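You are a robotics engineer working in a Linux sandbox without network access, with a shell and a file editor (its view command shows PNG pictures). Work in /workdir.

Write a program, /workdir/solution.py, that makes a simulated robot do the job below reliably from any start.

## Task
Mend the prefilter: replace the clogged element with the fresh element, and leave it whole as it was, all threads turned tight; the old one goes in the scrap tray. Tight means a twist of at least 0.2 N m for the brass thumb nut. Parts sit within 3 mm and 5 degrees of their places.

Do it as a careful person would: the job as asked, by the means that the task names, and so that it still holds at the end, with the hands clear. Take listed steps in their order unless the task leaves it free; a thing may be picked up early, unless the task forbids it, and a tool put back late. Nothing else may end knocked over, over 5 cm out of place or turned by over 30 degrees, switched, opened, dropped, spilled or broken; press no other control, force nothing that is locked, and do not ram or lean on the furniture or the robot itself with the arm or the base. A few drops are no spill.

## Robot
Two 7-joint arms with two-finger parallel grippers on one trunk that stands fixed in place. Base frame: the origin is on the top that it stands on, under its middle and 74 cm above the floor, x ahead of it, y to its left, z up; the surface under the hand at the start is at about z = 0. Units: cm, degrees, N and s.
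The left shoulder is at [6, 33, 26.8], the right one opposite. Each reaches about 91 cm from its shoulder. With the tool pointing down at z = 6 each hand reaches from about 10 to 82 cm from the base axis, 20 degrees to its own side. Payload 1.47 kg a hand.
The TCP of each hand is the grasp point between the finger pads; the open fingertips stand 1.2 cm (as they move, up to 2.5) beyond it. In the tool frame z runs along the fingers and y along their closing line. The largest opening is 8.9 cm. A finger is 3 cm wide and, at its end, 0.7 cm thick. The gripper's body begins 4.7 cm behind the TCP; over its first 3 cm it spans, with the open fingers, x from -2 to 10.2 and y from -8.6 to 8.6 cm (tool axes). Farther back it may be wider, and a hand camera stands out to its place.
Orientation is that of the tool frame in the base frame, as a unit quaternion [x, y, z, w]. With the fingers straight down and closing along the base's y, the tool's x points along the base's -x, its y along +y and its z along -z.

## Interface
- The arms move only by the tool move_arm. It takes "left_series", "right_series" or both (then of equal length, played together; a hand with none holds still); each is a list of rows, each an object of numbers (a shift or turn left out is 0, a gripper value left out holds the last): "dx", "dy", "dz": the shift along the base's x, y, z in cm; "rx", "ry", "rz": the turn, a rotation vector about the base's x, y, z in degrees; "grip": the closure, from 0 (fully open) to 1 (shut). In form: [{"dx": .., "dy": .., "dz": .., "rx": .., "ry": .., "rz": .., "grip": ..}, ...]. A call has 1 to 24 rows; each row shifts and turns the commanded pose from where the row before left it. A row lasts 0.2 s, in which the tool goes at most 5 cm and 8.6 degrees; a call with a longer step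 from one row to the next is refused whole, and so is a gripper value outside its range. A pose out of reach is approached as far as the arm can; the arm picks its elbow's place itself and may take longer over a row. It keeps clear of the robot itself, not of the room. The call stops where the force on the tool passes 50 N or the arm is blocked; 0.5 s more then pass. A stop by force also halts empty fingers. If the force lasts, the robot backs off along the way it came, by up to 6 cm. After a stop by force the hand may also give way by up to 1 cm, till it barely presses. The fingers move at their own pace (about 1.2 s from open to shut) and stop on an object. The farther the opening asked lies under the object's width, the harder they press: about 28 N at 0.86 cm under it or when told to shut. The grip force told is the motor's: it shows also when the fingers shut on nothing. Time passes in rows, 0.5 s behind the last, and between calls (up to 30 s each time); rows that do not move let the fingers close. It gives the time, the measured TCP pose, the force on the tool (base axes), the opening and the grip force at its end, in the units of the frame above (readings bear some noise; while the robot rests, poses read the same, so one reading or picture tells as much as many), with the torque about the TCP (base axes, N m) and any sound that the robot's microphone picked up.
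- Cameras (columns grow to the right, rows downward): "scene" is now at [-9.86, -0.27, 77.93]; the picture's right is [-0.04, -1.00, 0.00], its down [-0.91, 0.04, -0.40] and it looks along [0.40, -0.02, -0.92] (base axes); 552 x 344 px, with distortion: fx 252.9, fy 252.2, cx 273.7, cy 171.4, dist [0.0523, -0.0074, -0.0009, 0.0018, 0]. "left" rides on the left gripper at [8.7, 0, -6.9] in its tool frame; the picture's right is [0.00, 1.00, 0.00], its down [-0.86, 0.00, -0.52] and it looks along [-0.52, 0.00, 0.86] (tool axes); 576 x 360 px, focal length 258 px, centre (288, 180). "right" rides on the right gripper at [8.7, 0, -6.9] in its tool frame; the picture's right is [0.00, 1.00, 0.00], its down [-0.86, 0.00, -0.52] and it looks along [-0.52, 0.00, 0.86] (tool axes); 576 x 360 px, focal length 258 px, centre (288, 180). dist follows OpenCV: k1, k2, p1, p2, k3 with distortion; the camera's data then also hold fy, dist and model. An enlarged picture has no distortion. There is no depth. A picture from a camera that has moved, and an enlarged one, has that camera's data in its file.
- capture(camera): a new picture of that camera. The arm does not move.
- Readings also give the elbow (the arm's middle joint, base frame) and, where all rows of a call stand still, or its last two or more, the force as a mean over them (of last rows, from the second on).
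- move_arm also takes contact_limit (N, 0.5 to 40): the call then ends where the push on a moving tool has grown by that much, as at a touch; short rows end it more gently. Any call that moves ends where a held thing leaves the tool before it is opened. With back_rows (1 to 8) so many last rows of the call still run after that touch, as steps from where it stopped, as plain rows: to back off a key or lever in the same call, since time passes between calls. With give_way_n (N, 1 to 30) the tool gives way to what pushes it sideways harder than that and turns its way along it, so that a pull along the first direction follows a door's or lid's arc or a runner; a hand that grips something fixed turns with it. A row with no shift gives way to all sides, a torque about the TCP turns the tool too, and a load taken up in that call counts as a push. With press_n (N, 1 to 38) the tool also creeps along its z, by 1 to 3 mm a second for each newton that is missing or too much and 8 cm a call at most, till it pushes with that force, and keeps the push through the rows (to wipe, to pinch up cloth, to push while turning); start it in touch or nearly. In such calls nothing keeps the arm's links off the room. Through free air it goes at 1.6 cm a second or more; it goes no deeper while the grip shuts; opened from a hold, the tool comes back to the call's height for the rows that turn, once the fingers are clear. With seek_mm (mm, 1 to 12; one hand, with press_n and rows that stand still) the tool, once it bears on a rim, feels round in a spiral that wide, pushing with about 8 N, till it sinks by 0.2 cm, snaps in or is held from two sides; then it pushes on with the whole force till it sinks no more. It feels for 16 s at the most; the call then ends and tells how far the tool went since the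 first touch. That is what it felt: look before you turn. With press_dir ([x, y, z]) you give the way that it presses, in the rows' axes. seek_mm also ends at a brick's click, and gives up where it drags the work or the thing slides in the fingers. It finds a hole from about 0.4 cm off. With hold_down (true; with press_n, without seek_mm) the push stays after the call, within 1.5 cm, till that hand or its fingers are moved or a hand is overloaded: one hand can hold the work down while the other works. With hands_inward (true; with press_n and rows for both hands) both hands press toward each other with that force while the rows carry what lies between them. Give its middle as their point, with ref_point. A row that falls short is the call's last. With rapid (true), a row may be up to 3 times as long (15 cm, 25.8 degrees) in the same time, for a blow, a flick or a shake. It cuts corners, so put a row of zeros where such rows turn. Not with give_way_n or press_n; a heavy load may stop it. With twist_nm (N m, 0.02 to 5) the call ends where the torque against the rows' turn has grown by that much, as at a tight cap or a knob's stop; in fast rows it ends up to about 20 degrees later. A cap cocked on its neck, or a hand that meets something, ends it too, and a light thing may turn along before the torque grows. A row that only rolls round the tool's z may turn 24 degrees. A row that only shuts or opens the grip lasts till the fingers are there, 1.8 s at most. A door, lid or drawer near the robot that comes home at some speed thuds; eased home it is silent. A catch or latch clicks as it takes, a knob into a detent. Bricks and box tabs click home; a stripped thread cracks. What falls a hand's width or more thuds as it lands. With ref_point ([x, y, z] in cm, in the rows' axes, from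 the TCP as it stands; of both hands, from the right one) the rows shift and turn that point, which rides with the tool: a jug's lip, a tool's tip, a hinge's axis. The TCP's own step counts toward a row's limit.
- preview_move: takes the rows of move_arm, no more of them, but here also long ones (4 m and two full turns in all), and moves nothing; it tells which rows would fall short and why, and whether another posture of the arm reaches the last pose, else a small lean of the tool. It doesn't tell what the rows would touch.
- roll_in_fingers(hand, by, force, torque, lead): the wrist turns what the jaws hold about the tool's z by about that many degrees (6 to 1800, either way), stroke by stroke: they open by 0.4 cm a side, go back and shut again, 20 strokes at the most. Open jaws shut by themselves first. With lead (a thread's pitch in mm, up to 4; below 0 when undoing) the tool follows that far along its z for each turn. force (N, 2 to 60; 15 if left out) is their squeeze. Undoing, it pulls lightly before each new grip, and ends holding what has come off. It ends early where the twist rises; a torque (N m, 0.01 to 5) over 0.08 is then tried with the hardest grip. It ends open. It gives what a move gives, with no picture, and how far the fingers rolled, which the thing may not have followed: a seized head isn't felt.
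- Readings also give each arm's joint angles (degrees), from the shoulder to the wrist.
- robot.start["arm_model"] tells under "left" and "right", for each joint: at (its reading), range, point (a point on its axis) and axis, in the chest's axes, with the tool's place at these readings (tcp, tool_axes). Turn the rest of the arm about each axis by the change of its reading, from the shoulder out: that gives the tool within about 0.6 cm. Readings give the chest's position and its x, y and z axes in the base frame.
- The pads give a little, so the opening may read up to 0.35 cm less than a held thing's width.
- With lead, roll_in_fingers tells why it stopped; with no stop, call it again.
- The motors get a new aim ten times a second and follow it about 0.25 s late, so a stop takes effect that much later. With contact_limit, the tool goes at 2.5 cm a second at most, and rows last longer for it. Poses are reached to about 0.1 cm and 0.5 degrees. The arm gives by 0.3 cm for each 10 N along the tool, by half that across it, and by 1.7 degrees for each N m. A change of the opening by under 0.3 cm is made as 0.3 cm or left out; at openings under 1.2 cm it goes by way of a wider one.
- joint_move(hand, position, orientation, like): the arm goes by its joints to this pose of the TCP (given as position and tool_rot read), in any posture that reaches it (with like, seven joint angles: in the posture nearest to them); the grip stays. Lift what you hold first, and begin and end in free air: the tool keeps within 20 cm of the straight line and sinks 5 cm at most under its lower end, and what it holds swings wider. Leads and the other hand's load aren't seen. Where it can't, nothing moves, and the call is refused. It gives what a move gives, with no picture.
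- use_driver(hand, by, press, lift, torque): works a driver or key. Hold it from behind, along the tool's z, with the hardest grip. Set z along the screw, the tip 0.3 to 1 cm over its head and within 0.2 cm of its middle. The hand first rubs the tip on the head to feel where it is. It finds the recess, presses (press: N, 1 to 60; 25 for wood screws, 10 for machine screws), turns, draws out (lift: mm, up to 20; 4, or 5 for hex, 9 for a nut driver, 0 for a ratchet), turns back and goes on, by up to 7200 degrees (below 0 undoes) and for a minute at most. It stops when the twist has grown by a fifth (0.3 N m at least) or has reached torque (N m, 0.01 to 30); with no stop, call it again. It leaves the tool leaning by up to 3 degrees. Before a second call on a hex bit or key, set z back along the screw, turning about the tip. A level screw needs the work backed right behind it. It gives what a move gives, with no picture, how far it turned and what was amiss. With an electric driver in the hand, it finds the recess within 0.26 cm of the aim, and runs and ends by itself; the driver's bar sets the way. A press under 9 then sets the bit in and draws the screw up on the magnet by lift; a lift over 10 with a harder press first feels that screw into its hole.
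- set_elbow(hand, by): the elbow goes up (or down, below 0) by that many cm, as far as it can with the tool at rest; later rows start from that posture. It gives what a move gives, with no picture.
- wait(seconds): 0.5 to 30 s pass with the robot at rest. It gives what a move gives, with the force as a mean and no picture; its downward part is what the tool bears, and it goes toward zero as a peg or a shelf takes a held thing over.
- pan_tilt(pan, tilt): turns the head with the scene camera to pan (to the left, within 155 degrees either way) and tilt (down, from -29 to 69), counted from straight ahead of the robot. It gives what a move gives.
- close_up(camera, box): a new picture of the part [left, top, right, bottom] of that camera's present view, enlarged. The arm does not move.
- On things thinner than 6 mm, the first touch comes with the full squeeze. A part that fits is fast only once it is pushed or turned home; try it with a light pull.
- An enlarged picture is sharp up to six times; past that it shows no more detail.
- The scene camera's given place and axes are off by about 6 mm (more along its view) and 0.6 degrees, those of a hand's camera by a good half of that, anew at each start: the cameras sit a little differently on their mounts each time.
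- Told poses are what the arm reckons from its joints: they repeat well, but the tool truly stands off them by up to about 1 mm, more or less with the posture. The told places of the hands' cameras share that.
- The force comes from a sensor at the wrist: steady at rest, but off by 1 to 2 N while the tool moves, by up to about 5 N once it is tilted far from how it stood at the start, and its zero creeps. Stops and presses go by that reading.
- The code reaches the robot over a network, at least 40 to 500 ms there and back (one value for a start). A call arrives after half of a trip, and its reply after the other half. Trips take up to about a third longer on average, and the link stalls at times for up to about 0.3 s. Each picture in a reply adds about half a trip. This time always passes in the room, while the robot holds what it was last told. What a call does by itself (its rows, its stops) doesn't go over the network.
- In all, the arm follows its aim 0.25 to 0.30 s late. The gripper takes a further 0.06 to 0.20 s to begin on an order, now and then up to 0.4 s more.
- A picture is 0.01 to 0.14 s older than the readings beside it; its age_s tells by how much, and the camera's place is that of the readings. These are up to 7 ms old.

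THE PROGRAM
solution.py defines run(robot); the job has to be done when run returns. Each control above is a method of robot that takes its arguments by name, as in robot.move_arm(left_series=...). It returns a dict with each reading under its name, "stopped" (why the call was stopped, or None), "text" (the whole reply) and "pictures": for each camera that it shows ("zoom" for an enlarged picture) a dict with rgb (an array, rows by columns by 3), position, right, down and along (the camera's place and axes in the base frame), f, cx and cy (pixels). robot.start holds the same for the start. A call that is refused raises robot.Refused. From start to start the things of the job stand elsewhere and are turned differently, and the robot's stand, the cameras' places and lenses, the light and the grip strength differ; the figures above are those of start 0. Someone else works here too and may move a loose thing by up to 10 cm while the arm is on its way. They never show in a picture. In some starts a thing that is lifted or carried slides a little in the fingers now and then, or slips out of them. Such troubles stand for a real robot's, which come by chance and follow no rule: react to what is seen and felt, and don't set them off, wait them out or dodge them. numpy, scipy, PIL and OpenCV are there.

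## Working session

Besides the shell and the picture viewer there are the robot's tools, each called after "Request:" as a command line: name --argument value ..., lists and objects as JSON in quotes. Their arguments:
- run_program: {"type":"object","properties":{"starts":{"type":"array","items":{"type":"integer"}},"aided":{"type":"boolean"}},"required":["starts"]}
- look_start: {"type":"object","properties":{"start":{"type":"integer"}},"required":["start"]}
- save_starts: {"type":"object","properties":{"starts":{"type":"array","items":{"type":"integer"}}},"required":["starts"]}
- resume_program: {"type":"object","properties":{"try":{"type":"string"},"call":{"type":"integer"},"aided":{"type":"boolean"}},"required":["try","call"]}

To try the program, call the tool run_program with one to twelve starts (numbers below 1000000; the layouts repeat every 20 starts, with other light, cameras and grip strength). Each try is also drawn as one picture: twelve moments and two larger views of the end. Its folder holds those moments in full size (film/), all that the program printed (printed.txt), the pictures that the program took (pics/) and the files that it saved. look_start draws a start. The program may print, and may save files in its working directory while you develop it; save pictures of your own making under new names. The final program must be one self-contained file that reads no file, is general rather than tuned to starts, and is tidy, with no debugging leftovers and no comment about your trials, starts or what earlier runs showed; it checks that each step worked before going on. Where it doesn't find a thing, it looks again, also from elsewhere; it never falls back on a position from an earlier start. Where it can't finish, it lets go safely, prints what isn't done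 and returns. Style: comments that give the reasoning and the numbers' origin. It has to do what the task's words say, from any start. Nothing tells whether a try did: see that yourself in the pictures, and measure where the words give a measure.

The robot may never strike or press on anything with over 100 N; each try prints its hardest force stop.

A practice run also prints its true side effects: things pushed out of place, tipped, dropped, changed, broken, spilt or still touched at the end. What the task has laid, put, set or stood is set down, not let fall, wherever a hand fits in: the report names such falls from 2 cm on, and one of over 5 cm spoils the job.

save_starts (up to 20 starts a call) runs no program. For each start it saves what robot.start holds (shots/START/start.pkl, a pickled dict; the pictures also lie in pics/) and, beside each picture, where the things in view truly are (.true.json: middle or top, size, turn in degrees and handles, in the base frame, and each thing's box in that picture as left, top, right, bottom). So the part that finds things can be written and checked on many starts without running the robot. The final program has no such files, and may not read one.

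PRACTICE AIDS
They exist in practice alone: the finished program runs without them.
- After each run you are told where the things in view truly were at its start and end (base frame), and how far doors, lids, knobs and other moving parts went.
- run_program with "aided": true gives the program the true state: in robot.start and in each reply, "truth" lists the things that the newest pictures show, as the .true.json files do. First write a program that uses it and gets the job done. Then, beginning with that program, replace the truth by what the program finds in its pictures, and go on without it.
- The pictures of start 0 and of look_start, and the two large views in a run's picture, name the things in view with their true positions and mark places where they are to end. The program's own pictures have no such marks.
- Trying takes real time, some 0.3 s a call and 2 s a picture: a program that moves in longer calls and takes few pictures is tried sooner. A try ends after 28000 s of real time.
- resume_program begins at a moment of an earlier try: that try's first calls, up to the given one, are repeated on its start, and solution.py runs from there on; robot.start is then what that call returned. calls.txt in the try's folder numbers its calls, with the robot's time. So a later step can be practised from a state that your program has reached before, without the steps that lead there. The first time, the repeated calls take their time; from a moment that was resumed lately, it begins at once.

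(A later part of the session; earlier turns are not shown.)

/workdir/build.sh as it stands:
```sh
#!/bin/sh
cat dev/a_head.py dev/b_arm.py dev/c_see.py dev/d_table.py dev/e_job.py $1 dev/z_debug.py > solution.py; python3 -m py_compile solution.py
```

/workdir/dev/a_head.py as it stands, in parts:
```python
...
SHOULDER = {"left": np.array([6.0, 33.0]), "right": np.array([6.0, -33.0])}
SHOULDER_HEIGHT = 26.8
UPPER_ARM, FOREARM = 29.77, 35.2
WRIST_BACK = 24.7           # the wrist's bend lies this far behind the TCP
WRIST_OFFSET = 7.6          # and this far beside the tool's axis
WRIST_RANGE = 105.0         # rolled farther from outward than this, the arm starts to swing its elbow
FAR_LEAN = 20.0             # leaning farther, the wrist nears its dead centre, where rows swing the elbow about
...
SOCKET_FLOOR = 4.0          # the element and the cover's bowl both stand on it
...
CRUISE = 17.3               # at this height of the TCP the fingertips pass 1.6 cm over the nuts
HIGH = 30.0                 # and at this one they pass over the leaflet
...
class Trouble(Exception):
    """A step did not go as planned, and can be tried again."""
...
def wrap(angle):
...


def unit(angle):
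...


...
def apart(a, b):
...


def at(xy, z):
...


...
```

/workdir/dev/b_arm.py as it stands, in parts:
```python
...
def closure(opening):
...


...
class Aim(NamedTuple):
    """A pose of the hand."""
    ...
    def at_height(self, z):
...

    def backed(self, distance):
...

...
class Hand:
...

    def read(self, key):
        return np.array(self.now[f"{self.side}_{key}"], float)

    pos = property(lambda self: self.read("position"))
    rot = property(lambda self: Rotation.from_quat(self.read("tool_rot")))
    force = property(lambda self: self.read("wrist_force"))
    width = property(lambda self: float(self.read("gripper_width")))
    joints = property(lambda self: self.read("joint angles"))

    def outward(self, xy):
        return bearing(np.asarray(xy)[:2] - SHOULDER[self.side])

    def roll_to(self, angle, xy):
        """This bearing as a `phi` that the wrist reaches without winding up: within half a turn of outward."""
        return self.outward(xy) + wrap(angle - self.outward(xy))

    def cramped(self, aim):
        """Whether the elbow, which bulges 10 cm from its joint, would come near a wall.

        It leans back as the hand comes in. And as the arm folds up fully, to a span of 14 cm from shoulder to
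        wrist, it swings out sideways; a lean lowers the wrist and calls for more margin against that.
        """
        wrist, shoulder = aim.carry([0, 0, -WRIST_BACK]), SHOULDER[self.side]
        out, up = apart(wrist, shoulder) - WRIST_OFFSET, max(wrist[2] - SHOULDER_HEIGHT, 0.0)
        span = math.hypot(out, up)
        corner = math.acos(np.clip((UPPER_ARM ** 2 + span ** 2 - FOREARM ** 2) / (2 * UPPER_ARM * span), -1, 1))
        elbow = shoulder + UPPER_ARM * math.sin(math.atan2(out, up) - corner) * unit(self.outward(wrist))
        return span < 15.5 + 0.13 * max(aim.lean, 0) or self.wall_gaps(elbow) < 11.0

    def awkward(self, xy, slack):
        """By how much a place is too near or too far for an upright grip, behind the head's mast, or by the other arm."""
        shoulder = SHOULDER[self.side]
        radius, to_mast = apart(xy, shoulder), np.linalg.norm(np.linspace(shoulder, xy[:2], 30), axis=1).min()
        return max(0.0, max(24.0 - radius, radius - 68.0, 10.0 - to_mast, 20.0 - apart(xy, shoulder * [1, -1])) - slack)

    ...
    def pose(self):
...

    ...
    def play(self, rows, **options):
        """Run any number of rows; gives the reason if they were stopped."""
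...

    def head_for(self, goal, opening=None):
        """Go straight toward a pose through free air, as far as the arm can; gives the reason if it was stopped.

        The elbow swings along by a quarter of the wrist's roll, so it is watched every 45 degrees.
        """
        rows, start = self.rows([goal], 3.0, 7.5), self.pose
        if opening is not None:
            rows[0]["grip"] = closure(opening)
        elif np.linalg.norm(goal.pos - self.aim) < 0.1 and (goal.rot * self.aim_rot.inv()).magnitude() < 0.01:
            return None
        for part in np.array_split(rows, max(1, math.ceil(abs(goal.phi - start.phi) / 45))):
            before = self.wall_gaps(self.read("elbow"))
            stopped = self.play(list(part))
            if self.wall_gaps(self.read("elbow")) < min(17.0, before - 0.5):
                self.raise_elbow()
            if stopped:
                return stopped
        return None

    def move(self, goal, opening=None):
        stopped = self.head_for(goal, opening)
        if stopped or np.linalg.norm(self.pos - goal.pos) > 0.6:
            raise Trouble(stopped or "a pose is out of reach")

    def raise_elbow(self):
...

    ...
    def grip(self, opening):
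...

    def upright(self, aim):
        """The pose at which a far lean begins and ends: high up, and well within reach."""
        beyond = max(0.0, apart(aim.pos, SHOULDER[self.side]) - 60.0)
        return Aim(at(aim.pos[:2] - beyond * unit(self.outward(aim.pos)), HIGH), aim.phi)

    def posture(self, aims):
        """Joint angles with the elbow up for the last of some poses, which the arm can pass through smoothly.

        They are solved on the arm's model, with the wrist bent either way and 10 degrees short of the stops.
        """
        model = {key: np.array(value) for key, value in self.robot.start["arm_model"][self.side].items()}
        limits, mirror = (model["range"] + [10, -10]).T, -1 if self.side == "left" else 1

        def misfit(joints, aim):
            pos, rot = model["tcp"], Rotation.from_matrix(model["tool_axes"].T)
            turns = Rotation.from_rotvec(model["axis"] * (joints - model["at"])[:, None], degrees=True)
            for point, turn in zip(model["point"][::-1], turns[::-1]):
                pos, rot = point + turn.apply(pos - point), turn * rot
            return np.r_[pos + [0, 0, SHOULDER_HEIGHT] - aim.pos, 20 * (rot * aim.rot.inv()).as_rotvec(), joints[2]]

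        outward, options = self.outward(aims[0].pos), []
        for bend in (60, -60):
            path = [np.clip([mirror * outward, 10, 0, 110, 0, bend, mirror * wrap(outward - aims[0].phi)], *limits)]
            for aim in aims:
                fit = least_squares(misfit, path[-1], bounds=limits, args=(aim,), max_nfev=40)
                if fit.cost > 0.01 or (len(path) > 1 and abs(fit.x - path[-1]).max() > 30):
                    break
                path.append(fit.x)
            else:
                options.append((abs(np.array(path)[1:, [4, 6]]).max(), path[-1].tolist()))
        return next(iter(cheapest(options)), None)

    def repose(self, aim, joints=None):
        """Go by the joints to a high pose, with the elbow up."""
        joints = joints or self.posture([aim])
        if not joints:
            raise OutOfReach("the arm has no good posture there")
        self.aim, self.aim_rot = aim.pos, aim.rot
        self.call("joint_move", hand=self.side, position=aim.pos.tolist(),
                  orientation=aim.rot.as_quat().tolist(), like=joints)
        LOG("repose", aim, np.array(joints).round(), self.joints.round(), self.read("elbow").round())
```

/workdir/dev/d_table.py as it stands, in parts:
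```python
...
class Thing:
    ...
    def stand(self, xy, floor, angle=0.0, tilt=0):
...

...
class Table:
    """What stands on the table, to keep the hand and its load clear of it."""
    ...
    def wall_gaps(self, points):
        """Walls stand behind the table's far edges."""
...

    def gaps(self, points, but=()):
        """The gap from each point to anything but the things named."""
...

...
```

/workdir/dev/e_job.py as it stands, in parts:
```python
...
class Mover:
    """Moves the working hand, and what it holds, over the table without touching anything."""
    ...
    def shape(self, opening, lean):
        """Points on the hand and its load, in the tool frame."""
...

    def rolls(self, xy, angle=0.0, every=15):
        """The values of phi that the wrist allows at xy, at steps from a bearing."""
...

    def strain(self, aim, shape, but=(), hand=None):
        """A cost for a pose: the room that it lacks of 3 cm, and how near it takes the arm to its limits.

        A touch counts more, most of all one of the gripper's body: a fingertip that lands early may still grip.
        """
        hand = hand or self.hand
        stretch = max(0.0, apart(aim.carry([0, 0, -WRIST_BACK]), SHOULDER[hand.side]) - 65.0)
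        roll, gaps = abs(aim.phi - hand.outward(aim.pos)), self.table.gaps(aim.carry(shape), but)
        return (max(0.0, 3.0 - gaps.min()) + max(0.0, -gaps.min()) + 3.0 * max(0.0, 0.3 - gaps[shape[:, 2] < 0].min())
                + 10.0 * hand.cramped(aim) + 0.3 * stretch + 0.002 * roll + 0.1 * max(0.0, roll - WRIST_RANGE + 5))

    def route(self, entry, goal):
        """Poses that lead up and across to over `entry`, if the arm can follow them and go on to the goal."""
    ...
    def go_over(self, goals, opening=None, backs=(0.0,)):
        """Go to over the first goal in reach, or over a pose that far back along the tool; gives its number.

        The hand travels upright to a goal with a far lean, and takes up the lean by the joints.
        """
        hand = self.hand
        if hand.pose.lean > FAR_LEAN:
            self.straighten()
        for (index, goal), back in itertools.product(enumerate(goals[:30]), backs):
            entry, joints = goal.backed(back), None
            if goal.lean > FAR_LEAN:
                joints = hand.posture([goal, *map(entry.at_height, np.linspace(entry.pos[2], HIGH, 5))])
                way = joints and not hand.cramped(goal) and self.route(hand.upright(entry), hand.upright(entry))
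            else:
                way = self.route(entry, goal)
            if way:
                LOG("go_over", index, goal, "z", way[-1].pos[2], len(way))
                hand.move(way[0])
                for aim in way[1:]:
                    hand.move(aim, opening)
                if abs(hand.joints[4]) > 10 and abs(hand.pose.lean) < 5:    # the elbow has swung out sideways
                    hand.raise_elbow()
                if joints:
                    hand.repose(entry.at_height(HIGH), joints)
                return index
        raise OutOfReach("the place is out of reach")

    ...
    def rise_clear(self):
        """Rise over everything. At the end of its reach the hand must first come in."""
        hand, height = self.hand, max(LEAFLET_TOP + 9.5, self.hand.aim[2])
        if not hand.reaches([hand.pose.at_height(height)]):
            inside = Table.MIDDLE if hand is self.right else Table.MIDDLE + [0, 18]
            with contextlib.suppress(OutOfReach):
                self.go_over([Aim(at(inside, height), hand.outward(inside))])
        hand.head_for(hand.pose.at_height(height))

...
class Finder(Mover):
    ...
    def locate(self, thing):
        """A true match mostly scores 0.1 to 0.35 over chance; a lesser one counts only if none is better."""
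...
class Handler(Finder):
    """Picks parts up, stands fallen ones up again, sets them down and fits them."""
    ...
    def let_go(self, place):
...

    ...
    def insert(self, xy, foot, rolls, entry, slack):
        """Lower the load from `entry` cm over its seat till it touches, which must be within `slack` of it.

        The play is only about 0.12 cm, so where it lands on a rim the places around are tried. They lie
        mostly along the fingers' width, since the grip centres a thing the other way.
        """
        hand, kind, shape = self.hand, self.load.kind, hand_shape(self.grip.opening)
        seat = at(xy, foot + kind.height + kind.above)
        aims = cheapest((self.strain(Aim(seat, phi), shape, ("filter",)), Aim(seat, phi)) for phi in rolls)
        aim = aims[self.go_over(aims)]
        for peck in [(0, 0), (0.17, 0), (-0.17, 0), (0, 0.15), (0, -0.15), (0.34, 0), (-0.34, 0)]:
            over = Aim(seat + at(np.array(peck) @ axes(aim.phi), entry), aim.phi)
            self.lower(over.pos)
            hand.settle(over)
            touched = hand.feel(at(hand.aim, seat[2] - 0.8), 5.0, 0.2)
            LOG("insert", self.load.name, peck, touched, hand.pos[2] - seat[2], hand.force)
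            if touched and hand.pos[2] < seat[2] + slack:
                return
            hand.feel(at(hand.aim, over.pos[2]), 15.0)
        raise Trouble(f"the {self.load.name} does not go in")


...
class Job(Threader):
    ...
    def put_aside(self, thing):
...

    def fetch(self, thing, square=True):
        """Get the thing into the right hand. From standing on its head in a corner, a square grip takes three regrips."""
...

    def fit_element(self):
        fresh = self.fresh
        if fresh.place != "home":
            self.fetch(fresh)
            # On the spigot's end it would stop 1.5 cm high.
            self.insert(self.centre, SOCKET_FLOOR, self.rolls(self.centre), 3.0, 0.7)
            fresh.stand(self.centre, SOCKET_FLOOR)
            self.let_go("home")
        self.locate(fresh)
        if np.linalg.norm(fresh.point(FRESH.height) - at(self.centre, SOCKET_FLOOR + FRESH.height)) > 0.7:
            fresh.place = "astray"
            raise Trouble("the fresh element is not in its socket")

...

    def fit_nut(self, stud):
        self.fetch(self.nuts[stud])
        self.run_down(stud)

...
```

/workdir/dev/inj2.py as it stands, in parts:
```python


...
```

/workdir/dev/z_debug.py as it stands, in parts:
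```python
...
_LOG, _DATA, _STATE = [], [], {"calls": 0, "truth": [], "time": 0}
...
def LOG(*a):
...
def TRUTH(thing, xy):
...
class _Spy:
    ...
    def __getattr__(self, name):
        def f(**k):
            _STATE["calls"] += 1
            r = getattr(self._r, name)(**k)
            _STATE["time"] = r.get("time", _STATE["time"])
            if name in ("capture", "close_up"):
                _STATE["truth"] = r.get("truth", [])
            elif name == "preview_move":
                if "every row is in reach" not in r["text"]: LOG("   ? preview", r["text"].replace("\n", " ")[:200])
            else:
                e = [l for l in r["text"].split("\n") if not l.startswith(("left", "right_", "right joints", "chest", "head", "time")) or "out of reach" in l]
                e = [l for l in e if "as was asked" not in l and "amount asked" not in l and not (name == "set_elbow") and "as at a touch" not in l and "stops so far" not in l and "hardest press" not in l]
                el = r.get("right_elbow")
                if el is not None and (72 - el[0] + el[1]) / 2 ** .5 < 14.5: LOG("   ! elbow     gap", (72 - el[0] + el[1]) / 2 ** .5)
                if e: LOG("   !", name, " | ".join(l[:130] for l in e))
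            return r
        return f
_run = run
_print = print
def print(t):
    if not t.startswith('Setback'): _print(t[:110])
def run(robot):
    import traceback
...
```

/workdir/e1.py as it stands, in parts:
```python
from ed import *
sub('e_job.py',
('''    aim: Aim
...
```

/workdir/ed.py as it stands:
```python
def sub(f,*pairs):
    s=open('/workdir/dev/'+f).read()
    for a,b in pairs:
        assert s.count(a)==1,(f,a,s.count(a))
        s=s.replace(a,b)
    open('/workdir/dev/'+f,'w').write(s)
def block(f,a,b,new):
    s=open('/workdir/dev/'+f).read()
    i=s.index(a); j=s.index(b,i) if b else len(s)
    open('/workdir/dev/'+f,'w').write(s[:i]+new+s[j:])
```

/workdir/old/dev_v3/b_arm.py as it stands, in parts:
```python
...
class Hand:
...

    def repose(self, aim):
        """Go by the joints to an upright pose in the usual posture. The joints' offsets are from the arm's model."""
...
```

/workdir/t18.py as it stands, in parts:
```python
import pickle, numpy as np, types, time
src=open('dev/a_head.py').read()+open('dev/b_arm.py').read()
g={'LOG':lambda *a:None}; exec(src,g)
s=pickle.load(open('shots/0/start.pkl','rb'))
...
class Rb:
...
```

```bash
cd /workdir && python3 - <<'E'
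from ed import *
block('b_arm.py','    def posture(self, aims):','    def repose(self','''    def posture(self, aim, *onward):
        """The joint angles for a pose with the elbow up, if the arm can go on smoothly through the other poses.

        They are solved on the arm's model, and kept 10 degrees short of the joints' stops.
        """
        model = {key: np.array(value) for key, value in self.robot.start["arm_model"][self.side].items()}
        limits, mirror, outward = (model["range"] + [10, -10]).T, -1 if self.side == "left" else 1, self.outward(aim.pos)

        def misfit(joints, goal):
            pos, rot = model["tcp"], Rotation.from_matrix(model["tool_axes"].T)
            turns = Rotation.from_rotvec(model["axis"] * (joints - model["at"])[:, None], degrees=True)
            for point, turn in zip(model["point"][::-1], turns[::-1]):
                pos, rot = point + turn.apply(pos - point), turn * rot
            return np.r_[pos + [0, 0, SHOULDER_HEIGHT] - goal.pos, 20 * (rot * goal.rot.inv()).as_rotvec(), joints[2]]

        path = [np.clip([mirror * outward, 10, 0, 110, 0, 60, mirror * wrap(outward - aim.phi)], *limits)]
        for goal in (aim, *onward):
            fit = least_squares(misfit, path[-1], bounds=limits, args=(goal,), max_nfev=40)
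            if fit.cost > 0.01 or (goal is not aim and abs(fit.x - path[-1]).max() > 30):
                return None
            path.append(fit.x)
        return path[1].tolist()

''')
sub('b_arm.py',('''    def repose(self, aim, joints=None):''','''    def repose(self, aim):'''),('joints = joints or self.posture([aim])','joints = self.posture(aim)'))
sub('e_job.py',('''            entry, joints = goal.backed(back), None
            if goal.lean > FAR_LEAN:
                joints = hand.posture([goal, *map(entry.at_height, np.linspace(entry.pos[2], HIGH, 5))])
                way = joints and not hand.cramped(goal) and self.route(hand.upright(entry), hand.upright(entry))
''','''            entry = goal.backed(back)
            if goal.lean > FAR_LEAN:
                way = (not hand.cramped(goal) and hand.posture(*map(entry.at_height, np.linspace(HIGH, entry.pos[2], 5)), goal)
                       and self.route(hand.upright(entry), hand.upright(entry)))
'''),('''                if joints:
                    hand.repose(entry.at_height(HIGH), joints)
''','''                if goal.lean > FAR_LEAN:
                    hand.repose(entry.at_height(HIGH))
'''))
E
cat > t19.py <<'E'
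exec(open('t18.py').read().split("h=g['Hand'](Rb(),'left'")[0])
from scipy.spatial.transform import Rotation as R
def fk(side,q):
    m=s['arm_model'][side]; pos=np.array(m['tcp']); rot=R.from_matrix(np.array(m['tool_axes']).T)
    for a,p,ax,v in reversed(list(zip(m['at'],m['point'],m['axis'],q))):
        t=R.from_rotvec(np.array(ax)*(v-a),degrees=True); pos=p+t.apply(pos-p); rot=t*rot
    return pos+[0,0,26.8],rot
h=g['Hand'](Rb(),'right',lambda p:99)
def show(a):
    q1=h.posture(*[a.at_height(z) for z in np.linspace(30,a.pos[2],5)]); q0=np.array(h.posture(h.upright(a)))
    if q1 is None: return '-'+'C'*h.cramped(a)
    P=np.array([fk('right',q0+(q1-q0)*t)[0] for t in np.linspace(0,1,11)])
    ql=h.posture(a)
    return "d%d z%d J7=%s"%(np.linalg.norm(P-np.linspace(P[0],P[-1],11),axis=1).max(),P[:,2].min(),ql and int(ql[6]))+'C'*h.cramped(a)
for r in (33,42,52,62):
  for lean in (25,35,45,57,62):
    xy=g['SHOULDER']['right']+r*g['unit'](50)
    print(r,lean,' | '.join(f"{roll}:"+show(Aim(np.r_[xy,3.],50-roll,lean)) for roll in (0,15,30,45,60,75,90)))
E
python3 t19.py
```

```text
33 25 0:-C | 15:-C | 30:-C | 45:- | 60:d0 z29 J7=126 | 75:d0 z29 J7=132 | 90:d0 z29 J7=138
33 35 0:-C | 15:-C | 30:-C | 45:d1 z29 J7=143C | 60:d1 z29 J7=143 | 75:d1 z28 J7=145 | 90:d1 z28 J7=148
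33 45 0:-C | 15:-C | 30:-C | 45:d2 z29 J7=156C | 60:d2 z28 J7=154C | 75:d2 z28 J7=154 | 90:d2 z28 J7=155
33 57 0:-C | 15:-C | 30:-C | 45:-C | 60:d3 z27 J7=164C | 75:d3 z27 J7=162 | 90:d3 z27 J7=161
33 62 0:-C | 15:-C | 30:-C | 45:-C | 60:-C | 75:d4 z26 J7=164 | 90:d3 z26 J7=163
42 25 0:d0 z29 J7=0 | 15:- | 30:- | 45:d0 z29 J7=113 | 60:d0 z29 J7=118 | 75:d0 z29 J7=125 | 90:d0 z29 J7=132
42 35 0:d0 z29 J7=0 | 15:- | 30:d1 z29 J7=139 | 45:d1 z29 J7=135 | 60:d1 z29 J7=135 | 75:d1 z29 J7=137 | 90:d1 z28 J7=141
42 45 0:d1 z29 J7=0C | 15:-C | 30:d3 z29 J7=155C | 45:d2 z29 J7=150 | 60:d2 z28 J7=147 | 75:d2 z28 J7=146 | 90:d2 z28 J7=148
42 57 0:-C | 15:-C | 30:-C | 45:d3 z28 J7=161 | 60:d3 z27 J7=157 | 75:d3 z27 J7=154 | 90:d3 z27 J7=153
42 62 0:-C | 15:-C | 30:-C | 45:d4 z28 J7=164C | 60:d4 z27 J7=160 | 75:d4 z26 J7=157 | 90:d3 z26 J7=155
52 25 0:d0 z29 J7=0 | 15:- | 30:d0 z29 J7=88 | 45:d0 z29 J7=99 | 60:d0 z29 J7=107 | 75:d0 z29 J7=116 | 90:d0 z29 J7=124
52 35 0:d1 z29 J7=0 | 15:- | 30:d2 z29 J7=123 | 45:d1 z29 J7=122 | 60:d1 z29 J7=124 | 75:d1 z29 J7=128 | 90:d1 z28 J7=132
52 45 0:d2 z28 J7=0 | 15:- | 30:d4 z29 J7=144 | 45:d2 z29 J7=139 | 60:d2 z28 J7=137 | 75:d2 z28 J7=137 | 90:d2 z28 J7=139
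52 57 0:d4 z27 J7=0 | 15:- | 30:d6 z29 J7=159 | 45:d4 z29 J7=152 | 60:d3 z28 J7=148 | 75:d3 z27 J7=145 | 90:d3 z27 J7=144
52 62 0:d5 z27 J7=0C | 15:- | 30:d7 z29 J7=163 | 45:d4 z28 J7=156 | 60:d4 z27 J7=151 | 75:d4 z27 J7=147 | 90:d3 z26 J7=145
62 25 0:d0 z29 J7=0 | 15:d0 z29 J7=46 | 30:d1 z29 J7=69 | 45:d0 z29 J7=84 | 60:d0 z29 J7=96 | 75:d0 z29 J7=106 | 90:d0 z29 J7=116
62 35 0:d1 z29 J7=0 | 15:d2 z29 J7=97 | 30:d2 z29 J7=102 | 45:d1 z29 J7=107 | 60:d1 z29 J7=112 | 75:d1 z29 J7=117 | 90:d1 z28 J7=123
62 45 0:d2 z28 J7=0 | 15:d5 z29 J7=139 | 30:d4 z29 J7=129 | 45:d3 z29 J7=125 | 60:d2 z28 J7=125 | 75:d2 z28 J7=126 | 90:d1 z28 J7=128
62 57 0:d4 z27 J7=0 | 15:d11 z29 J7=-5 | 30:d7 z29 J7=148 | 45:d5 z29 J7=141 | 60:d3 z28 J7=136 | 75:d3 z27 J7=134 | 90:d3 z27 J7=132
62 62 0:d5 z27 J7=0 | 15:d13 z29 J7=-3 | 30:d8 z29 J7=154 | 45:d5 z28 J7=146 | 60:d4 z27 J7=140 | 75:d3 z27 J7=136 | 90:d3 z26 J7=133
```

```bash
cd /workdir && python3 - <<'E'
from ed import *
sub('e_job.py',('''        return (max(0.0, 3.0 - gaps.min()) + max(0.0, -gaps.min()) + 3.0 * max(0.0, 0.3 - gaps[shape[:, 2] < 0].min())
                + 10.0 * hand.cramped(aim) + 0.3 * stretch + 0.002 * roll + 0.1 * max(0.0, roll - WRIST_RANGE + 5))
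''','''        spins = aim.lean > FAR_LEAN and 1 < roll < 40   # the wrist passes its dead centre well only in the arm's plane
        return (max(0.0, 3.0 - gaps.min()) + max(0.0, -gaps.min()) + 3.0 * max(0.0, 0.3 - gaps[shape[:, 2] < 0].min())
                + 10.0 * (spins or hand.cramped(aim)) + 0.3 * stretch + 0.002 * roll + 0.1 * max(0.0, roll - WRIST_RANGE + 5))
'''))
sub('z_debug.py',('''                if e: LOG''','''                if el is not None and el[2] < 40: LOG("   ! elbow low", el, r.get("right_joint angles"))
                if e: LOG'''))
E
./build.sh dev/inj2.py
```

```text
(no output)
```

Request:
run_program --starts '[14,31,24,13]' --aided true

```text
start 14: the program ran to its end; ended at 1531 s after 756 calls; force stops 0; side effects: none; picture: runs/036_start14/film.png
truly, at the start (base frame, cm): fresh element middle [13.0, 13.1, 2.5], turned 52.0 degrees; filter cover middle [26.5, 10.2, 7.7], turned -135.0 degrees; brass thumb nut middle [29.9, 13.6, 12.3], turned -135.0 degrees; brass thumb nut middle [23.1, 6.9, 12.3], turned -135.0 degrees; clogged element middle [26.5, 10.2, 6.5], turned -135.0 degrees; scrap top [17.3, -11.7, 0.4], turned -135.0 degrees; leaflet middle [64.6, 16.9, 13.3], turned -123.0 degrees; scrap tray middle [17.3, -11.7, 1.1], turned -135.0 degrees
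truly, at the end (base frame, cm): fresh element middle [26.6, 10.3, 6.5], turned 38.0 degrees; filter cover middle [26.6, 10.3, 7.7], turned -135.0 degrees; brass thumb nut middle [29.9, 13.6, 12.3], turned -4.0 degrees; brass thumb nut middle [23.1, 6.9, 12.3], turned -120.0 degrees; clogged element middle [17.5, -11.8, 2.9], turned -90.0 degrees; scrap top [17.3, -11.7, 0.4], turned -135.0 degrees; scrap tray middle [17.3, -11.7, 1.1], turned -135.0 degrees
The filter is mended.

start 31: the program ran to its end; ended at 1766 s after 1177 calls; force stops 0; side effects: none; picture: runs/036_start31/film.png
truly, at the start (base frame, cm): fresh element middle [14.8, 10.8, 2.5], turned 179.0 degrees; filter cover middle [26.5, 10.2, 7.7], turned -135.0 degrees; brass thumb nut middle [29.9, 13.6, 12.3], turned -135.0 degrees; brass thumb nut middle [23.1, 6.9, 12.3], turned -135.0 degrees; clogged element middle [26.5, 10.2, 6.5], turned -135.0 degrees; scrap top [17.3, -11.7, 0.4], turned -135.0 degrees; leaflet middle [50.9, 6.6, 13.3], turned -127.0 degrees; scrap tray middle [17.3, -11.7, 1.1], turned -135.0 degrees
truly, at the end (base frame, cm): fresh element middle [26.5, 10.2, 6.5], turned 163.0 degrees; filter cover middle [41.5, -9.6, 4.0], turned 177.0 degrees; brass thumb nut middle [28.0, 25.6, 0.9], turned 49.0 degrees; brass thumb nut middle [35.5, 21.0, 0.9], turned -135.0 degrees; clogged element middle [17.1, -14.7, 2.0], turned -129.0 degrees; scrap top [17.2, -11.7, 0.4], turned -136.0 degrees; scrap tray middle [17.2, -11.7, 1.1], turned -136.0 degrees; leaflet middle [51.0, 6.7, 13.3], turned -127.0 degrees
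Not done: fit the cover; fit the first nut; fit the second nut; tighten the nuts; see that the clogged element

start 24: the program ran to its end; ended at 1620 s after 823 calls; force stops 0; side effects: none; picture: runs/036_start24/film.png
truly, at the start (base frame, cm): fresh element middle [17.1, 0.8, 2.5], turned 151.0 degrees; filter cover middle [26.5, 10.2, 7.7], turned -135.0 degrees; brass thumb nut middle [29.9, 13.6, 12.3], turned -135.0 degrees; brass thumb nut middle [23.1, 6.9, 12.3], turned -135.0 degrees; clogged element middle [26.5, 10.2, 6.5], turned -135.0 degrees; scrap top [17.3, -11.7, 0.4], turned -135.0 degrees; scrap tray middle [17.3, -11.7, 1.1], turned -135.0 degrees; leaflet middle [61.3, 20.1, 13.3], turned -121.0 degrees
truly, at the end (base frame, cm): fresh element middle [26.6, 10.3, 6.5], turned 145.0 degrees; filter cover middle [26.5, 10.3, 7.7], turned 44.0 degrees; brass thumb nut middle [29.9, 13.6, 12.3], turned 42.0 degrees; brass thumb nut middle [23.1, 6.9, 12.3], turned -114.0 degrees; clogged element middle [17.5, -11.5, 2.9], turned -43.0 degrees; scrap top [17.4, -11.7, 0.4], turned -135.0 degrees; scrap tray middle [17.4, -11.7, 1.1], turned -135.0 degrees
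The filter is mended.

start 13: the program ran to its end; ended at 1354 s after 807 calls; force stops 0; side effects: none; picture: runs/036_start13/film.png
truly, at the start (base frame, cm): fresh element middle [37.7, 16.0, 2.5], turned 89.0 degrees; filter cover middle [26.5, 10.2, 7.7], turned -135.0 degrees; brass thumb nut middle [29.9, 13.6, 12.3], turned -135.0 degrees; brass thumb nut middle [23.1, 6.9, 12.3], turned -135.0 degrees; clogged element middle [26.5, 10.2, 6.5], turned -135.0 degrees; scrap top [21.1, -6.0, 0.4], turned 110.0 degrees; scrap tray middle [21.1, -6.0, 1.1], turned 110.0 degrees; leaflet middle [65.3, 15.3, 13.3], turned -139.0 degrees
truly, at the end (base frame, cm): fresh element middle [26.6, 10.2, 6.5], turned 125.0 degrees; filter cover middle [26.6, 10.2, 7.7], turned 45.0 degrees; brass thumb nut middle [29.9, 13.6, 12.3], turned -23.0 degrees; brass thumb nut middle [23.1, 6.9, 12.3], turned -82.0 degrees; clogged element middle [21.0, -6.0, 2.9], turned -169.0 degrees; scrap top [20.7, -6.1, 0.4], turned 113.0 degrees; scrap tray middle [20.7, -6.1, 1.1], turned 113.0 degrees
The filter is mended.
```

```bash
cd /workdir; python3 sm.py 036 1800; grep -h -E "put_down.* (25|35|45|57|62) \[" runs/036*/log.txt | cut -c1-150
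```

```text
== 036_start13  807 1354.2 The filter is mended.
||p | p | G 
  153 DROP(26,10,24) ex+14 g p | G p ex+22 | ex+29 G 
  238 DROP(26,10,20) ex-17!(27,11,5.8,t90) ex+11t6 ex+12t6 [284 something is in the fingers' way] ex+12t6 g p ex+30 G i ex+12 | ex+39 G 
  382 DROP(26,10,24) ex-8!(26,11,5.2,t90) ex+23t90 g p ex+12 ex+22t90 g90 p ex+39 G i | ex+23t50 ex+23t50 g p ex+27t54 g50 p ex+32 G i | ex+31 G i ||ex+23 |
== 036_start14  756 1530.8 The filter is mended.
||p | p | G 
  152 DROP(27,10,24) ex+14 g p | G 
  186 DROP(26,10,20) ex+23 g <213  gap 13.01> <214  gap 13.01> p <220  gap 13.43> <221  gap 13.43> ex+21 | ex+31 G i ex+12 | ex+35 G 
  299 DROP(38,2,24) ex+12t90 ex+20t90 g p ex+11 ex+15t90 g p ex+22t90 g90 p+0.8 ex+26t90 ex+20t90 g p ex+23t90 g90 p ex+36 G i | ex+30 G i | ex+32 G i i i ||ex+22 |
== 036_start24  823 1619.8 The filter is mended.
||p | p | G 
  156 DROP(34,2,24) ex-22!(37,-2,4.0,t2) ex+17!(38,-7,3.7,t179) g77 p | G <227  gap 13.29> <228  gap 13.29> p <234  gap 13.57> <235  gap 13.64> ex+22 | ex+31 G 
  273 DROP(17,1,20) ex+27t89 ex+25t89 [297 something is in the fingers' way] ex+26t89 [323 something is in the fingers' way] ex+25t89 g pL+1.1 ex+25t90 g90 p ex+30 G i ex+13 | ex+17t90 g 
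  458 DROP(32,-14,18) ex-15!(37,-11,2.4,t89) ex+10t130 g p+0.9 ex+13 ex+17t90 g90 p ex+37 G i | ex+31 G i | ex+31 G i ||ex+23 |
== 036_start31 1177 1765.5 Not done: fit the cover; fit the first nut; fit the second nut; tighte
||p | p | G 
  158 DROP(28,-1,24) ex-23!(25,4,4.0,t51) ex+22t90 g p+3.4 | G 
  215 DROP(23,1,24) ex-10!(26,-2,2.6,t18 e1.7 t89) ex+21t89 g <268  gap 12.03> <268 the right forearm leant on something, up to 41 N | stopped in ro> [269 stopped in row 6 (right hand): the arm was blocked (] p ex+23t89 g p ex+22t89 | ex+27 G i ex+13 | ex+22t89 g90 
  393 DROP(18,-2,23) ex-10!(15,-5,2.9,t90) ex+3!(17,-9,3.2,t83 e0.6 t72) ex-2!(16,-9,2.6,t90 e1.5 t72) <438  gap 13.21> <439  gap 13.29> ex-2!(16,-9,2.6,t87 e1.4 t72) ex+0!(17,-9,2.7,t85 e1.3 t72) <461  gap 12.88> ex-22!(20,-16,4.6,t59) [476 something is in the fingers' way] ex+10t83 ex+7t83 <522  gap 14.21> <523  gap 14.21> ex+9t83 <526  gap 11.31> <527  gap 14.41> <528  gap 14.48> [531 something is in the fingers' way] ex+10t83 g pL-0.7 ex+13 ex+18t89 g90 p ex+40 G i i i i i i i [692 the cover does not go in] ex-100!(31,-18,3.7,t0) ex-14!(25,8,4.4,t90) ex-10!(29,10,11.2,t0) ex-30!(20,-33,4.2,t50) ex-19!(22,-35,3.9,t0) ex-10!(24,7,4.2,t83) ex-7!(29,11,11.3,t4) ex-25!(32,25,3.8,t180) ex-100!(36,-21,3.7,t0) ex-21!(32,4,7.3,t2) ex-22!(4,6,4.3,t0) ex-100!(5,5,3.5,t130) ex-16!(2,-19,7.4,t182) ex-12!(3,-19,4.7,t185) exL-100!(27,48,3.7,t180) ex-25!(2 ...... ow 1 > <1161 left hand out of reach, approached as far as the arm can: row 1 > [1161 a pose is out of reach] <1167 left hand out of reach, approached as far as the arm can: row 1 > <1168 left hand out of reach, approached as far as the arm can: row 1 > <1169 left hand out of reach, approached as far as the arm can: row 1 > [1169 a pose is out of reach] <1175 left hand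 out of reach, approached as far as the arm can: row 1 > <1176 left hand out of reach, approached as far as the arm can: row 1 > <1177 left hand out of reach, approached as far as the arm can: row 1 > [1177 a pose is out of reach]
 465  818.2 put_down cover right [34.00 -19.50 3.70] -0.01 -91.24 57 [57.00 21.00 -0.00 140.00 -51.00 68.00 163.00] 0.67
 564  987.2 put_down first nut right [32.50 -16.50 1.03] 0.17 -76.71 35 [48.00 2.00 3.00 156.00 -60.00 42.00 147.00] -1.34
 336  715.9 put_down cover right [38.50 -4.50 2.40] 0.04 -62.22 45 [61.00 16.00 -1.00 140.00 -78.00 45.00 148.00] 4.59
 397  853.7 put_down cover right [35.50 -13.50 3.70] 0.75 -76.06 57 [63.00 18.00 0.00 143.00 -65.00 64.00 160.00] -0.29
 464 1004.6 put_down cover right [35.50 -13.50 3.70] 0.01 -76.06 57 [63.00 20.00 0.00 142.00 -65.00 63.00 161.00] 0.87
 201  456.4 put_down cover right [34.00 -10.50 2.92] -0.05 -62.80 62 [72.00 18.00 2.00 149.00 -79.00 64.00 166.00] 6.87
 397  826.3 put_down fresh element right [14.50 12.00 2.50] 0.24 -91.84 57 [94.00 36.00 11.00 112.00 -58.00 78.00 152.00] 1.24
 545 1116.3 put_down cover right [41.50 -6.00 3.70] -0.03 -45.62 57 [50.00 20.00 6.00 144.00 -105.00 53.00 160.00] -1.13
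 275  544.9 put_down clogged element right [41.50 21.00 1.60] -0.05 0.00 25 [57.00 37.00 -0.00 111.00 0.00 7.00 -0.00] 10.75
 622 1106.5 put_down cover right [31.00 -18.00 3.70] 0.01 -76.28 57 [66.00 14.00 0.00 152.00 -62.00 63.00 166.00] 8.03
```

```bash
cd /workdir && f() { awk -v a=$1 -v b=$2 '$1>=a && $1<=b' runs/036_start31/log.txt | grep -vE "guesses|\? preview" | sed -e 's/((-*0\.[0-9][0-9] [0-9-]*) .*//' | cut -c1-${3:-200}; }; f 255 282 230; echo; f 622 720; echo; f 1085 1135 170 | head -30
```

```text
 259  510.0 repose ([26.16 -3.61 30.00] 11.69 0.00) [56.00 -24.00 0.00 128.00 0.00 76.00 44.00] [54.00 -24.00 2.00 128.00 1.00 76.00 43.00] [2.00 -39.00 56.00]
 260  510.0 go_over 0 ([20.48 -3.59 26.00] 67.00 0.00) z 26.00 2
 264  514.2 tray ([17.15 -11.75] 45.00)
 265  514.2 go_over 0 ([17.75 -12.07 3.45] 152.31 25) z 30.00 2
 268  521.6    ! elbow     gap 12.03
 268  521.6    ! move_arm the right forearm leant on something, up to 41 N | stopped in row 6 (right hand): the arm was blocked (forearm on something outside); the commanded pose is now the measured one
 269  522.8 TROUBLE stopped in row 6 (right hand): the arm was blocked (forearm on something outside); the commanded pose is now the measured one
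 270  522.8 go_over 0 ([41.13 20.43 3.05] 56.68 25) z 30.00 2
 273  530.1 repose ([41.13 20.43 30.00] 56.68 25) [57.00 13.00 -0.00 98.00 0.00 44.00 0.00] [56.00 14.00 1.00 97.00 -1.00 44.00 0.00] [13.00 -23.00 54.00]
 275  544.9 put_down clogged element right [41.50 21.00 1.60] -0.05 0.00 25 [57.00 37.00 -0.00 111.00 0.00 7.00 -0.00] 10.75
 280  555.0 repose ([38.96 17.14 30.00] 56.68 0.00) [57.00 26.00 -0.00 71.00 0.00 83.00 0.00] [55.00 26.00 2.00 70.00 -1.00 84.00 0.00] [16.00 -19.00 51.00]
 281  555.0 go_over 0 ([45.48 20.58 18.14] -6.00 0.00) z 18.14 2

 622 1106.5 put_down cover right [31.00 -18.00 3.70] 0.01 -76.28 57 [66.00 14.00 0.00 152.00 -62.00 63.00 166.00] 8.03
 627 1117.8 repose ([27.20 -14.33 30.00] -44.04 0.00) [41.00 -39.00 0.00 139.00 0.00 80.00 85.00] [39.00 -39.00 2.00 139.00 1.00 80.00 84.00] [-5.00 -42.00 53.00]
 628 1117.8 go_over 0 ([28.20 -19.08 20.79] 21.00 0.00) z 20.79 2
 633 1122.5 go_over 0 ([28.71 -6.22 20.79] 101.00 0.00) z 20.79 2
 636 1126.5 examine cover right 0.40 [31.01 -18.06 3.70 135.52 0.00 0.00] (TRUE (31.00 -18.00 3.70) 45.00 0) 
 636 1126.5   grips ((8.49 15 0.00 0.00))
 637 1126.5 go_over 0 ([31.01 -18.06 8.70] 45.52 0.00) z 23.30 2
 644 1140.6 centred cover [31.01 -18.06 7.40] (([27.62 -21.46] 0.83 False) ([34.44 -14.59] 0.82 False))
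 648 1147.8 grip cover 2.81 [-0.30 -0.10 -1.00] True 0.00 [47.00 -21.00 -18.00 163.00 -10.00 37.00 -7.00]
 650 1150.3 go_over 0 ([26.51 10.27 12.70] 44.77 0.00) z 23.55 2
 659 1168.4 insert cover (0 0) True 0.60 [0.10 0.00 -2.80]
 666 1180.5 insert cover (0.17 0) True 2.98 [0.10 0.20 -2.70]
 673 1192.2 insert cover (-0.17 0) True 1.92 [0.60 0.80 -3.20]
 681 1207.0 insert cover (0 0.15) True 0.58 [0.90 0.00 -3.10]
 685 1218.9 insert cover (0 -0.15) True 0.59 [0.30 -0.20 -3.00]
 688 1227.5 insert cover (0.34 0) True 3.11 [0.40 -0.10 -3.00]
 691 1235.3 insert cover (-0.34 0) True 3.01 [1.90 1.30 -1.80]
 692 1237.5 TROUBLE the cover does not go in
 693 1237.5 go_over 0 ([31.00 -18.00 8.70] 105.96 0.00) z 23.55 2
 696 1242.6    ! move_arm heard: thud | stopped in row 5 (right hand): the held thing left the tool; the commanded pose is now the measured one
 696 1242.6 TROUBLE it slipped out of the fingers
 702 1250.3 repose ([30.00 -14.00 42.00] 38.37 0.00) [38.00 -30.00 0.00 113.00 0.00 97.00 0.00] [37.00 -30.00 1.00 113.00 0.00 97.00 -0.00] [-2.00 -39.00 55.00]
 703 1250.3 go_over 0 ([24.81 -23.92 20.79] -25.00 0.00) z 23.30 2
 707 1253.9 go_over 0 ([29.22 -14.31 20.79] 115.00 0.00) z 20.79 2
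 713 1262.0 examine cover right -1.00 [30.91 -17.94 3.70 0.00 0.00 0.00] (TRUE (41.50 -9.60 4.00) 177.00 180) ()
 718 1271.2 repose ([30.00 -14.00 42.00] 38.37 0.00) [38.00 -30.00 0.00 113.00 0.00 97.00 0.00] [37.00 -30.00 1.00 113.00 0.00 97.00 -1.00] [-2.00 -39.00 55.00]

1087 1716.5    ! move_arm left hand out of reach, approached as far as the arm can: row 1 (row 1: the arm would meet the other arm; short by 2.7 cm and 0.0 
1088 1717.3    ! move_arm left hand out of reach, approached as far as the arm can: row 1 (row 1: the arm would meet the other arm; short by 3.0 cm and 0.0 
1089 1718.2    ! move_arm left hand out of reach, approached as far as the arm can: row 1 (row 1: the arm would meet the other arm; short by 3.0 cm and 0.0 
1089 1718.2 TROUBLE a pose is out of reach
1095 1720.8    ! move_arm left hand out of reach, approached as far as the arm can: row 1 (row 1: the arm would meet the other arm; short by 2.7 cm and 0.0 
1096 1721.7    ! move_arm left hand out of reach, approached as far as the arm can: row 1 (row 1: the arm would meet the other arm; short by 3.0 cm and 0.0 
1097 1722.6    ! move_arm left hand out of reach, approached as far as the arm can: row 1 (row 1: the arm would meet the other arm; short by 3.0 cm and 0.0 
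1097 1722.6 TROUBLE a pose is out of reach
1103 1725.1    ! move_arm left hand out of reach, approached as far as the arm can: row 1 (row 1: the arm would meet the other arm; short by 2.7 cm and 0.0 
1104 1726.0    ! move_arm left hand out of reach, approached as far as the arm can: row 1 (row 1: the arm would meet the other arm; short by 3.0 cm and 0.0 
1105 1726.8    ! move_arm left hand out of reach, approached as far as the arm can: row 1 (row 1: the arm would meet the other arm; short by 3.0 cm and 0.0 
1105 1726.8 TROUBLE a pose is out of reach
1111 1729.4    ! move_arm left hand out of reach, approached as far as the arm can: row 1 (row 1: the arm would meet the other arm; short by 2.7 cm and 0.0 
1112 1730.2    ! move_arm left hand out of reach, approached as far as the arm can: row 1 (row 1: the arm would meet the other arm; short by 3.0 cm and 0.0 
1113 1731.1    ! move_arm left hand out of reach, approached as far as the arm can: row 1 (row 1: the arm would meet the other arm; short by 3.0 cm and 0.0 
1113 1731.1 TROUBLE a pose is out of reach
1119 1733.7    ! move_arm left hand out of reach, approached as far as the arm can: row 1 (row 1: the arm would meet the other arm; short by 2.7 cm and 0.0 
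1120 1734.5    ! move_arm left hand out of reach, approached as far as the arm can: row 1 (row 1: the arm would meet the other arm; short by 3.0 cm and 0.0 
1121 1735.4    ! move_arm left hand out of reach, approached as far as the arm can: row 1 (row 1: the arm would meet the other arm; short by 3.0 cm and 0.0 
1121 1735.4 TROUBLE a pose is out of reach
1127 1737.9    ! move_arm left hand out of reach, approached as far as the arm can: row 1 (row 1: the arm would meet the other arm; short by 2.7 cm and 0.0 
1128 1738.8    ! move_arm left hand out of reach, approached as far as the arm can: row 1 (row 1: the arm would meet the other arm; short by 3.0 cm and 0.0 
1129 1739.6    ! move_arm left hand out of reach, approached as far as the arm can: row 1 (row 1: the arm would meet the other arm; short by 3.0 cm and 0.0 
1129 1739.6 TROUBLE a pose is out of reach
1135 1742.2    ! move_arm left hand out of reach, approached as far as the arm can: row 1 (row 1: the arm would meet the other arm; short by 2.7 cm and 0.0 
```

View /workdir/runs/036_start31/film.png

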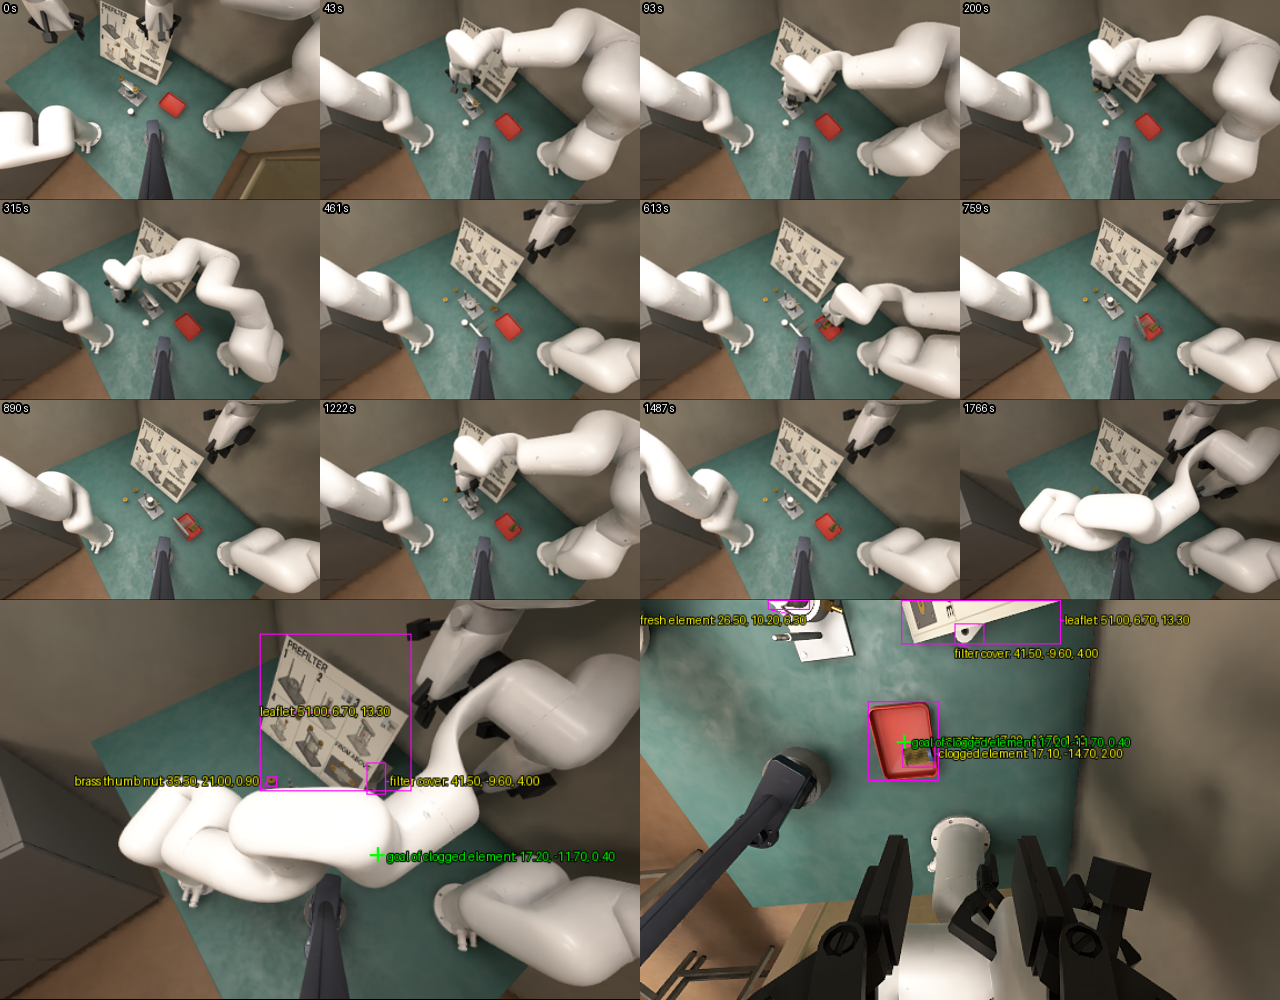

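```bash
cd /workdir && python3 - <<'E'
from ed import *
block('b_arm.py','    def head_for(self','    def move(self','''    def head_for(self, goal, opening=None):
        """Go straight toward a pose through free air, as far as the arm can; gives the reason if it was stopped.

        A row can swing the elbow by 1 cm, so the calls get shorter as it nears a wall, and it is raised there.
        """
        rows = self.rows([goal], 3.0, 7.5)
        if opening is not None:
            rows[0]["grip"] = closure(opening)
        elif np.linalg.norm(goal.pos - self.aim) < 0.1 and (goal.rot * self.aim_rot.inv()).magnitude() < 0.01:
            return None
        while rows:
            before = self.elbow_gap
            count = int(np.clip(before - ELBOW_BULGE - 2, 2, 24))
            stopped, rows = self.play(rows[:count]), rows[count:]
            if self.elbow_gap < min(ELBOW_BULGE + 7, before - 0.5):
                self.raise_elbow()
            if stopped or self.elbow_gap < min(ELBOW_BULGE, before - 0.1):
                return stopped or "the elbow is too near the wall"
        return None

''')
sub('b_arm.py',('''    joints = property(lambda self: self.read("joint angles"))
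''','''    joints = property(lambda self: self.read("joint angles"))
    elbow_gap = property(lambda self: self.wall_gaps(self.read("elbow")))
'''),('"""Whether the elbow, which bulges 10 cm from its joint, would come near a wall.','"""Whether the elbow would come near a wall.'),
('self.wall_gaps(elbow) < 11.0','self.wall_gaps(elbow) < ELBOW_BULGE + 1.0'),
('''        beyond = max(0.0, apart(aim.pos, SHOULDER[self.side]) - 60.0)
        return Aim(at(aim.pos[:2] - beyond * unit(self.outward(aim.pos)), HIGH), aim.phi)
''','''        shoulder = SHOULDER[self.side]
        return Aim(at(shoulder + np.clip(apart(aim.pos, shoulder), 34.0, 60.0) * unit(self.outward(aim.pos)), HIGH), aim.phi)
'''))
sub('a_head.py',('WRIST_BACK = ','ELBOW_BULGE = 10.0          # how far the elbow\'s housing stands out from its joint\nWRIST_BACK = '))
sub('e_job.py',('''                way = (not hand.cramped(goal) and hand.posture(*map(entry.at_height, np.linspace(HIGH, entry.pos[2], 5)), goal)
                       and self.route(hand.upright(entry), hand.upright(entry)))
''','''                descent, start = [*map(entry.at_height, np.linspace(HIGH, entry.pos[2], 5)), goal], hand.upright(entry)
                way = not any(map(hand.cramped, descent)) and hand.posture(*descent) and self.route(start, start)
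'''),
('self.go_over([Aim(at(inside, height), hand.outward(inside))])','self.go_over([Aim(at(inside, z), hand.outward(inside)) for z in (height, hand.aim[2], CRUISE)])'),
('''            if touched and hand.pos[2] < seat[2] + slack:
                return
''','''            if touched and hand.pos[2] < seat[2] + slack:
                return hand.pos[2] - seat[2]
'''),
('''"""Lower the load from `entry` cm over its seat till it touches, which must be within `slack` of it.
''','''"""Lower the load from `entry` cm over its seat till it touches within `slack` of it; gives that height.
'''),
)
block('e_job.py','    def fit_element(self):','    def fit_nut(self','''    def check_seat(self, thing, tolerance):
        self.locate(thing)
        off = thing.pose[:3] - at(self.centre, SOCKET_FLOOR + thing.kind.height / 2)
        if abs(off[2]) > tolerance or math.hypot(*off[:2]) > 0.6 or not thing.upright:
            thing.place = "astray"
            raise Trouble(f"the {thing.name} is not on its seat")

    def fit_element(self):
        fresh = self.fresh
        if fresh.place != "home":
            self.fetch(fresh)
            self.insert(self.centre, SOCKET_FLOOR, self.rolls(self.centre), 3.0, 1.1)   # the spigot stands 1.5 cm high
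            fresh.stand(self.centre, SOCKET_FLOOR)
            self.let_go("home")
        self.check_seat(fresh, 0.6)

    def fit_cover(self):
        """On the studs' ends the cover would stop 2.4 cm high, and with its bowl on the socket's lip 0.5 cm."""
        cover = self.cover
        if cover.place == "astray":     # in its fall it may have hit the element
            self.put_aside(cover)
        if self.attempt and cover.place != "home":
            self.fit_element()
        self.fetch(cover)
        high = self.insert(self.centre, SOCKET_FLOOR, self.rolls(self.centre, self.axis, 180), 6.0, 1.3)
        cover.stand(self.centre, SOCKET_FLOOR, self.axis - 90)
        self.let_go("home")
        if high > 0.3:      # it may only have slid in the fingers
            self.check_seat(cover, 0.3)

''')
sub('z_debug.py',('''if el is not None and (72 - el[0] + el[1]) / 2 ** .5 < 14.5: LOG("   ! elbow     gap", (72 - el[0] + el[1]) / 2 ** .5)''',
'''if el is not None and _STATE.get("table") and _STATE["table"].wall_gaps(np.array(el)) < 11.5: LOG("   ! elbow     gap", _STATE["table"].wall_gaps(np.array(el)))'''),
('_run = run\n','''_run = run
_ti = Table.__init__
def _ti2(self): _ti(self); _STATE["table"] = self
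Table.__init__ = _ti2
'''))
E
cat > dev/p5.py <<'E'

_go = Mover.go_over
def _go2(self, *a, **k):
    def peek(tag):
        if self.load and self.grip.turn:
            self.robot.capture(camera=self.hand.side); LOG("PEEK", tag, self.hand.pose.lean, self.hand.width, TRUTH(self.load, self.hand.pos), self.hand.pos)
    peek("lifted"); r = _go(self, *a, **k); peek("over"); return r
Mover.go_over = _go2
_lg = Handler.let_go
def _lg2(self, place):
    if self.grip.turn:
        self.robot.capture(camera=self.hand.side); LOG("PEEK touch", self.hand.pose.lean, self.hand.width, TRUTH(self.load, self.hand.pos), self.hand.pos)
    _lg(self, place)
Handler.let_go = _lg2
E
cat dev/inj2.py dev/p5.py > dev/inj3.py; ./build.sh dev/inj3.py
```

```text
(no output)
```

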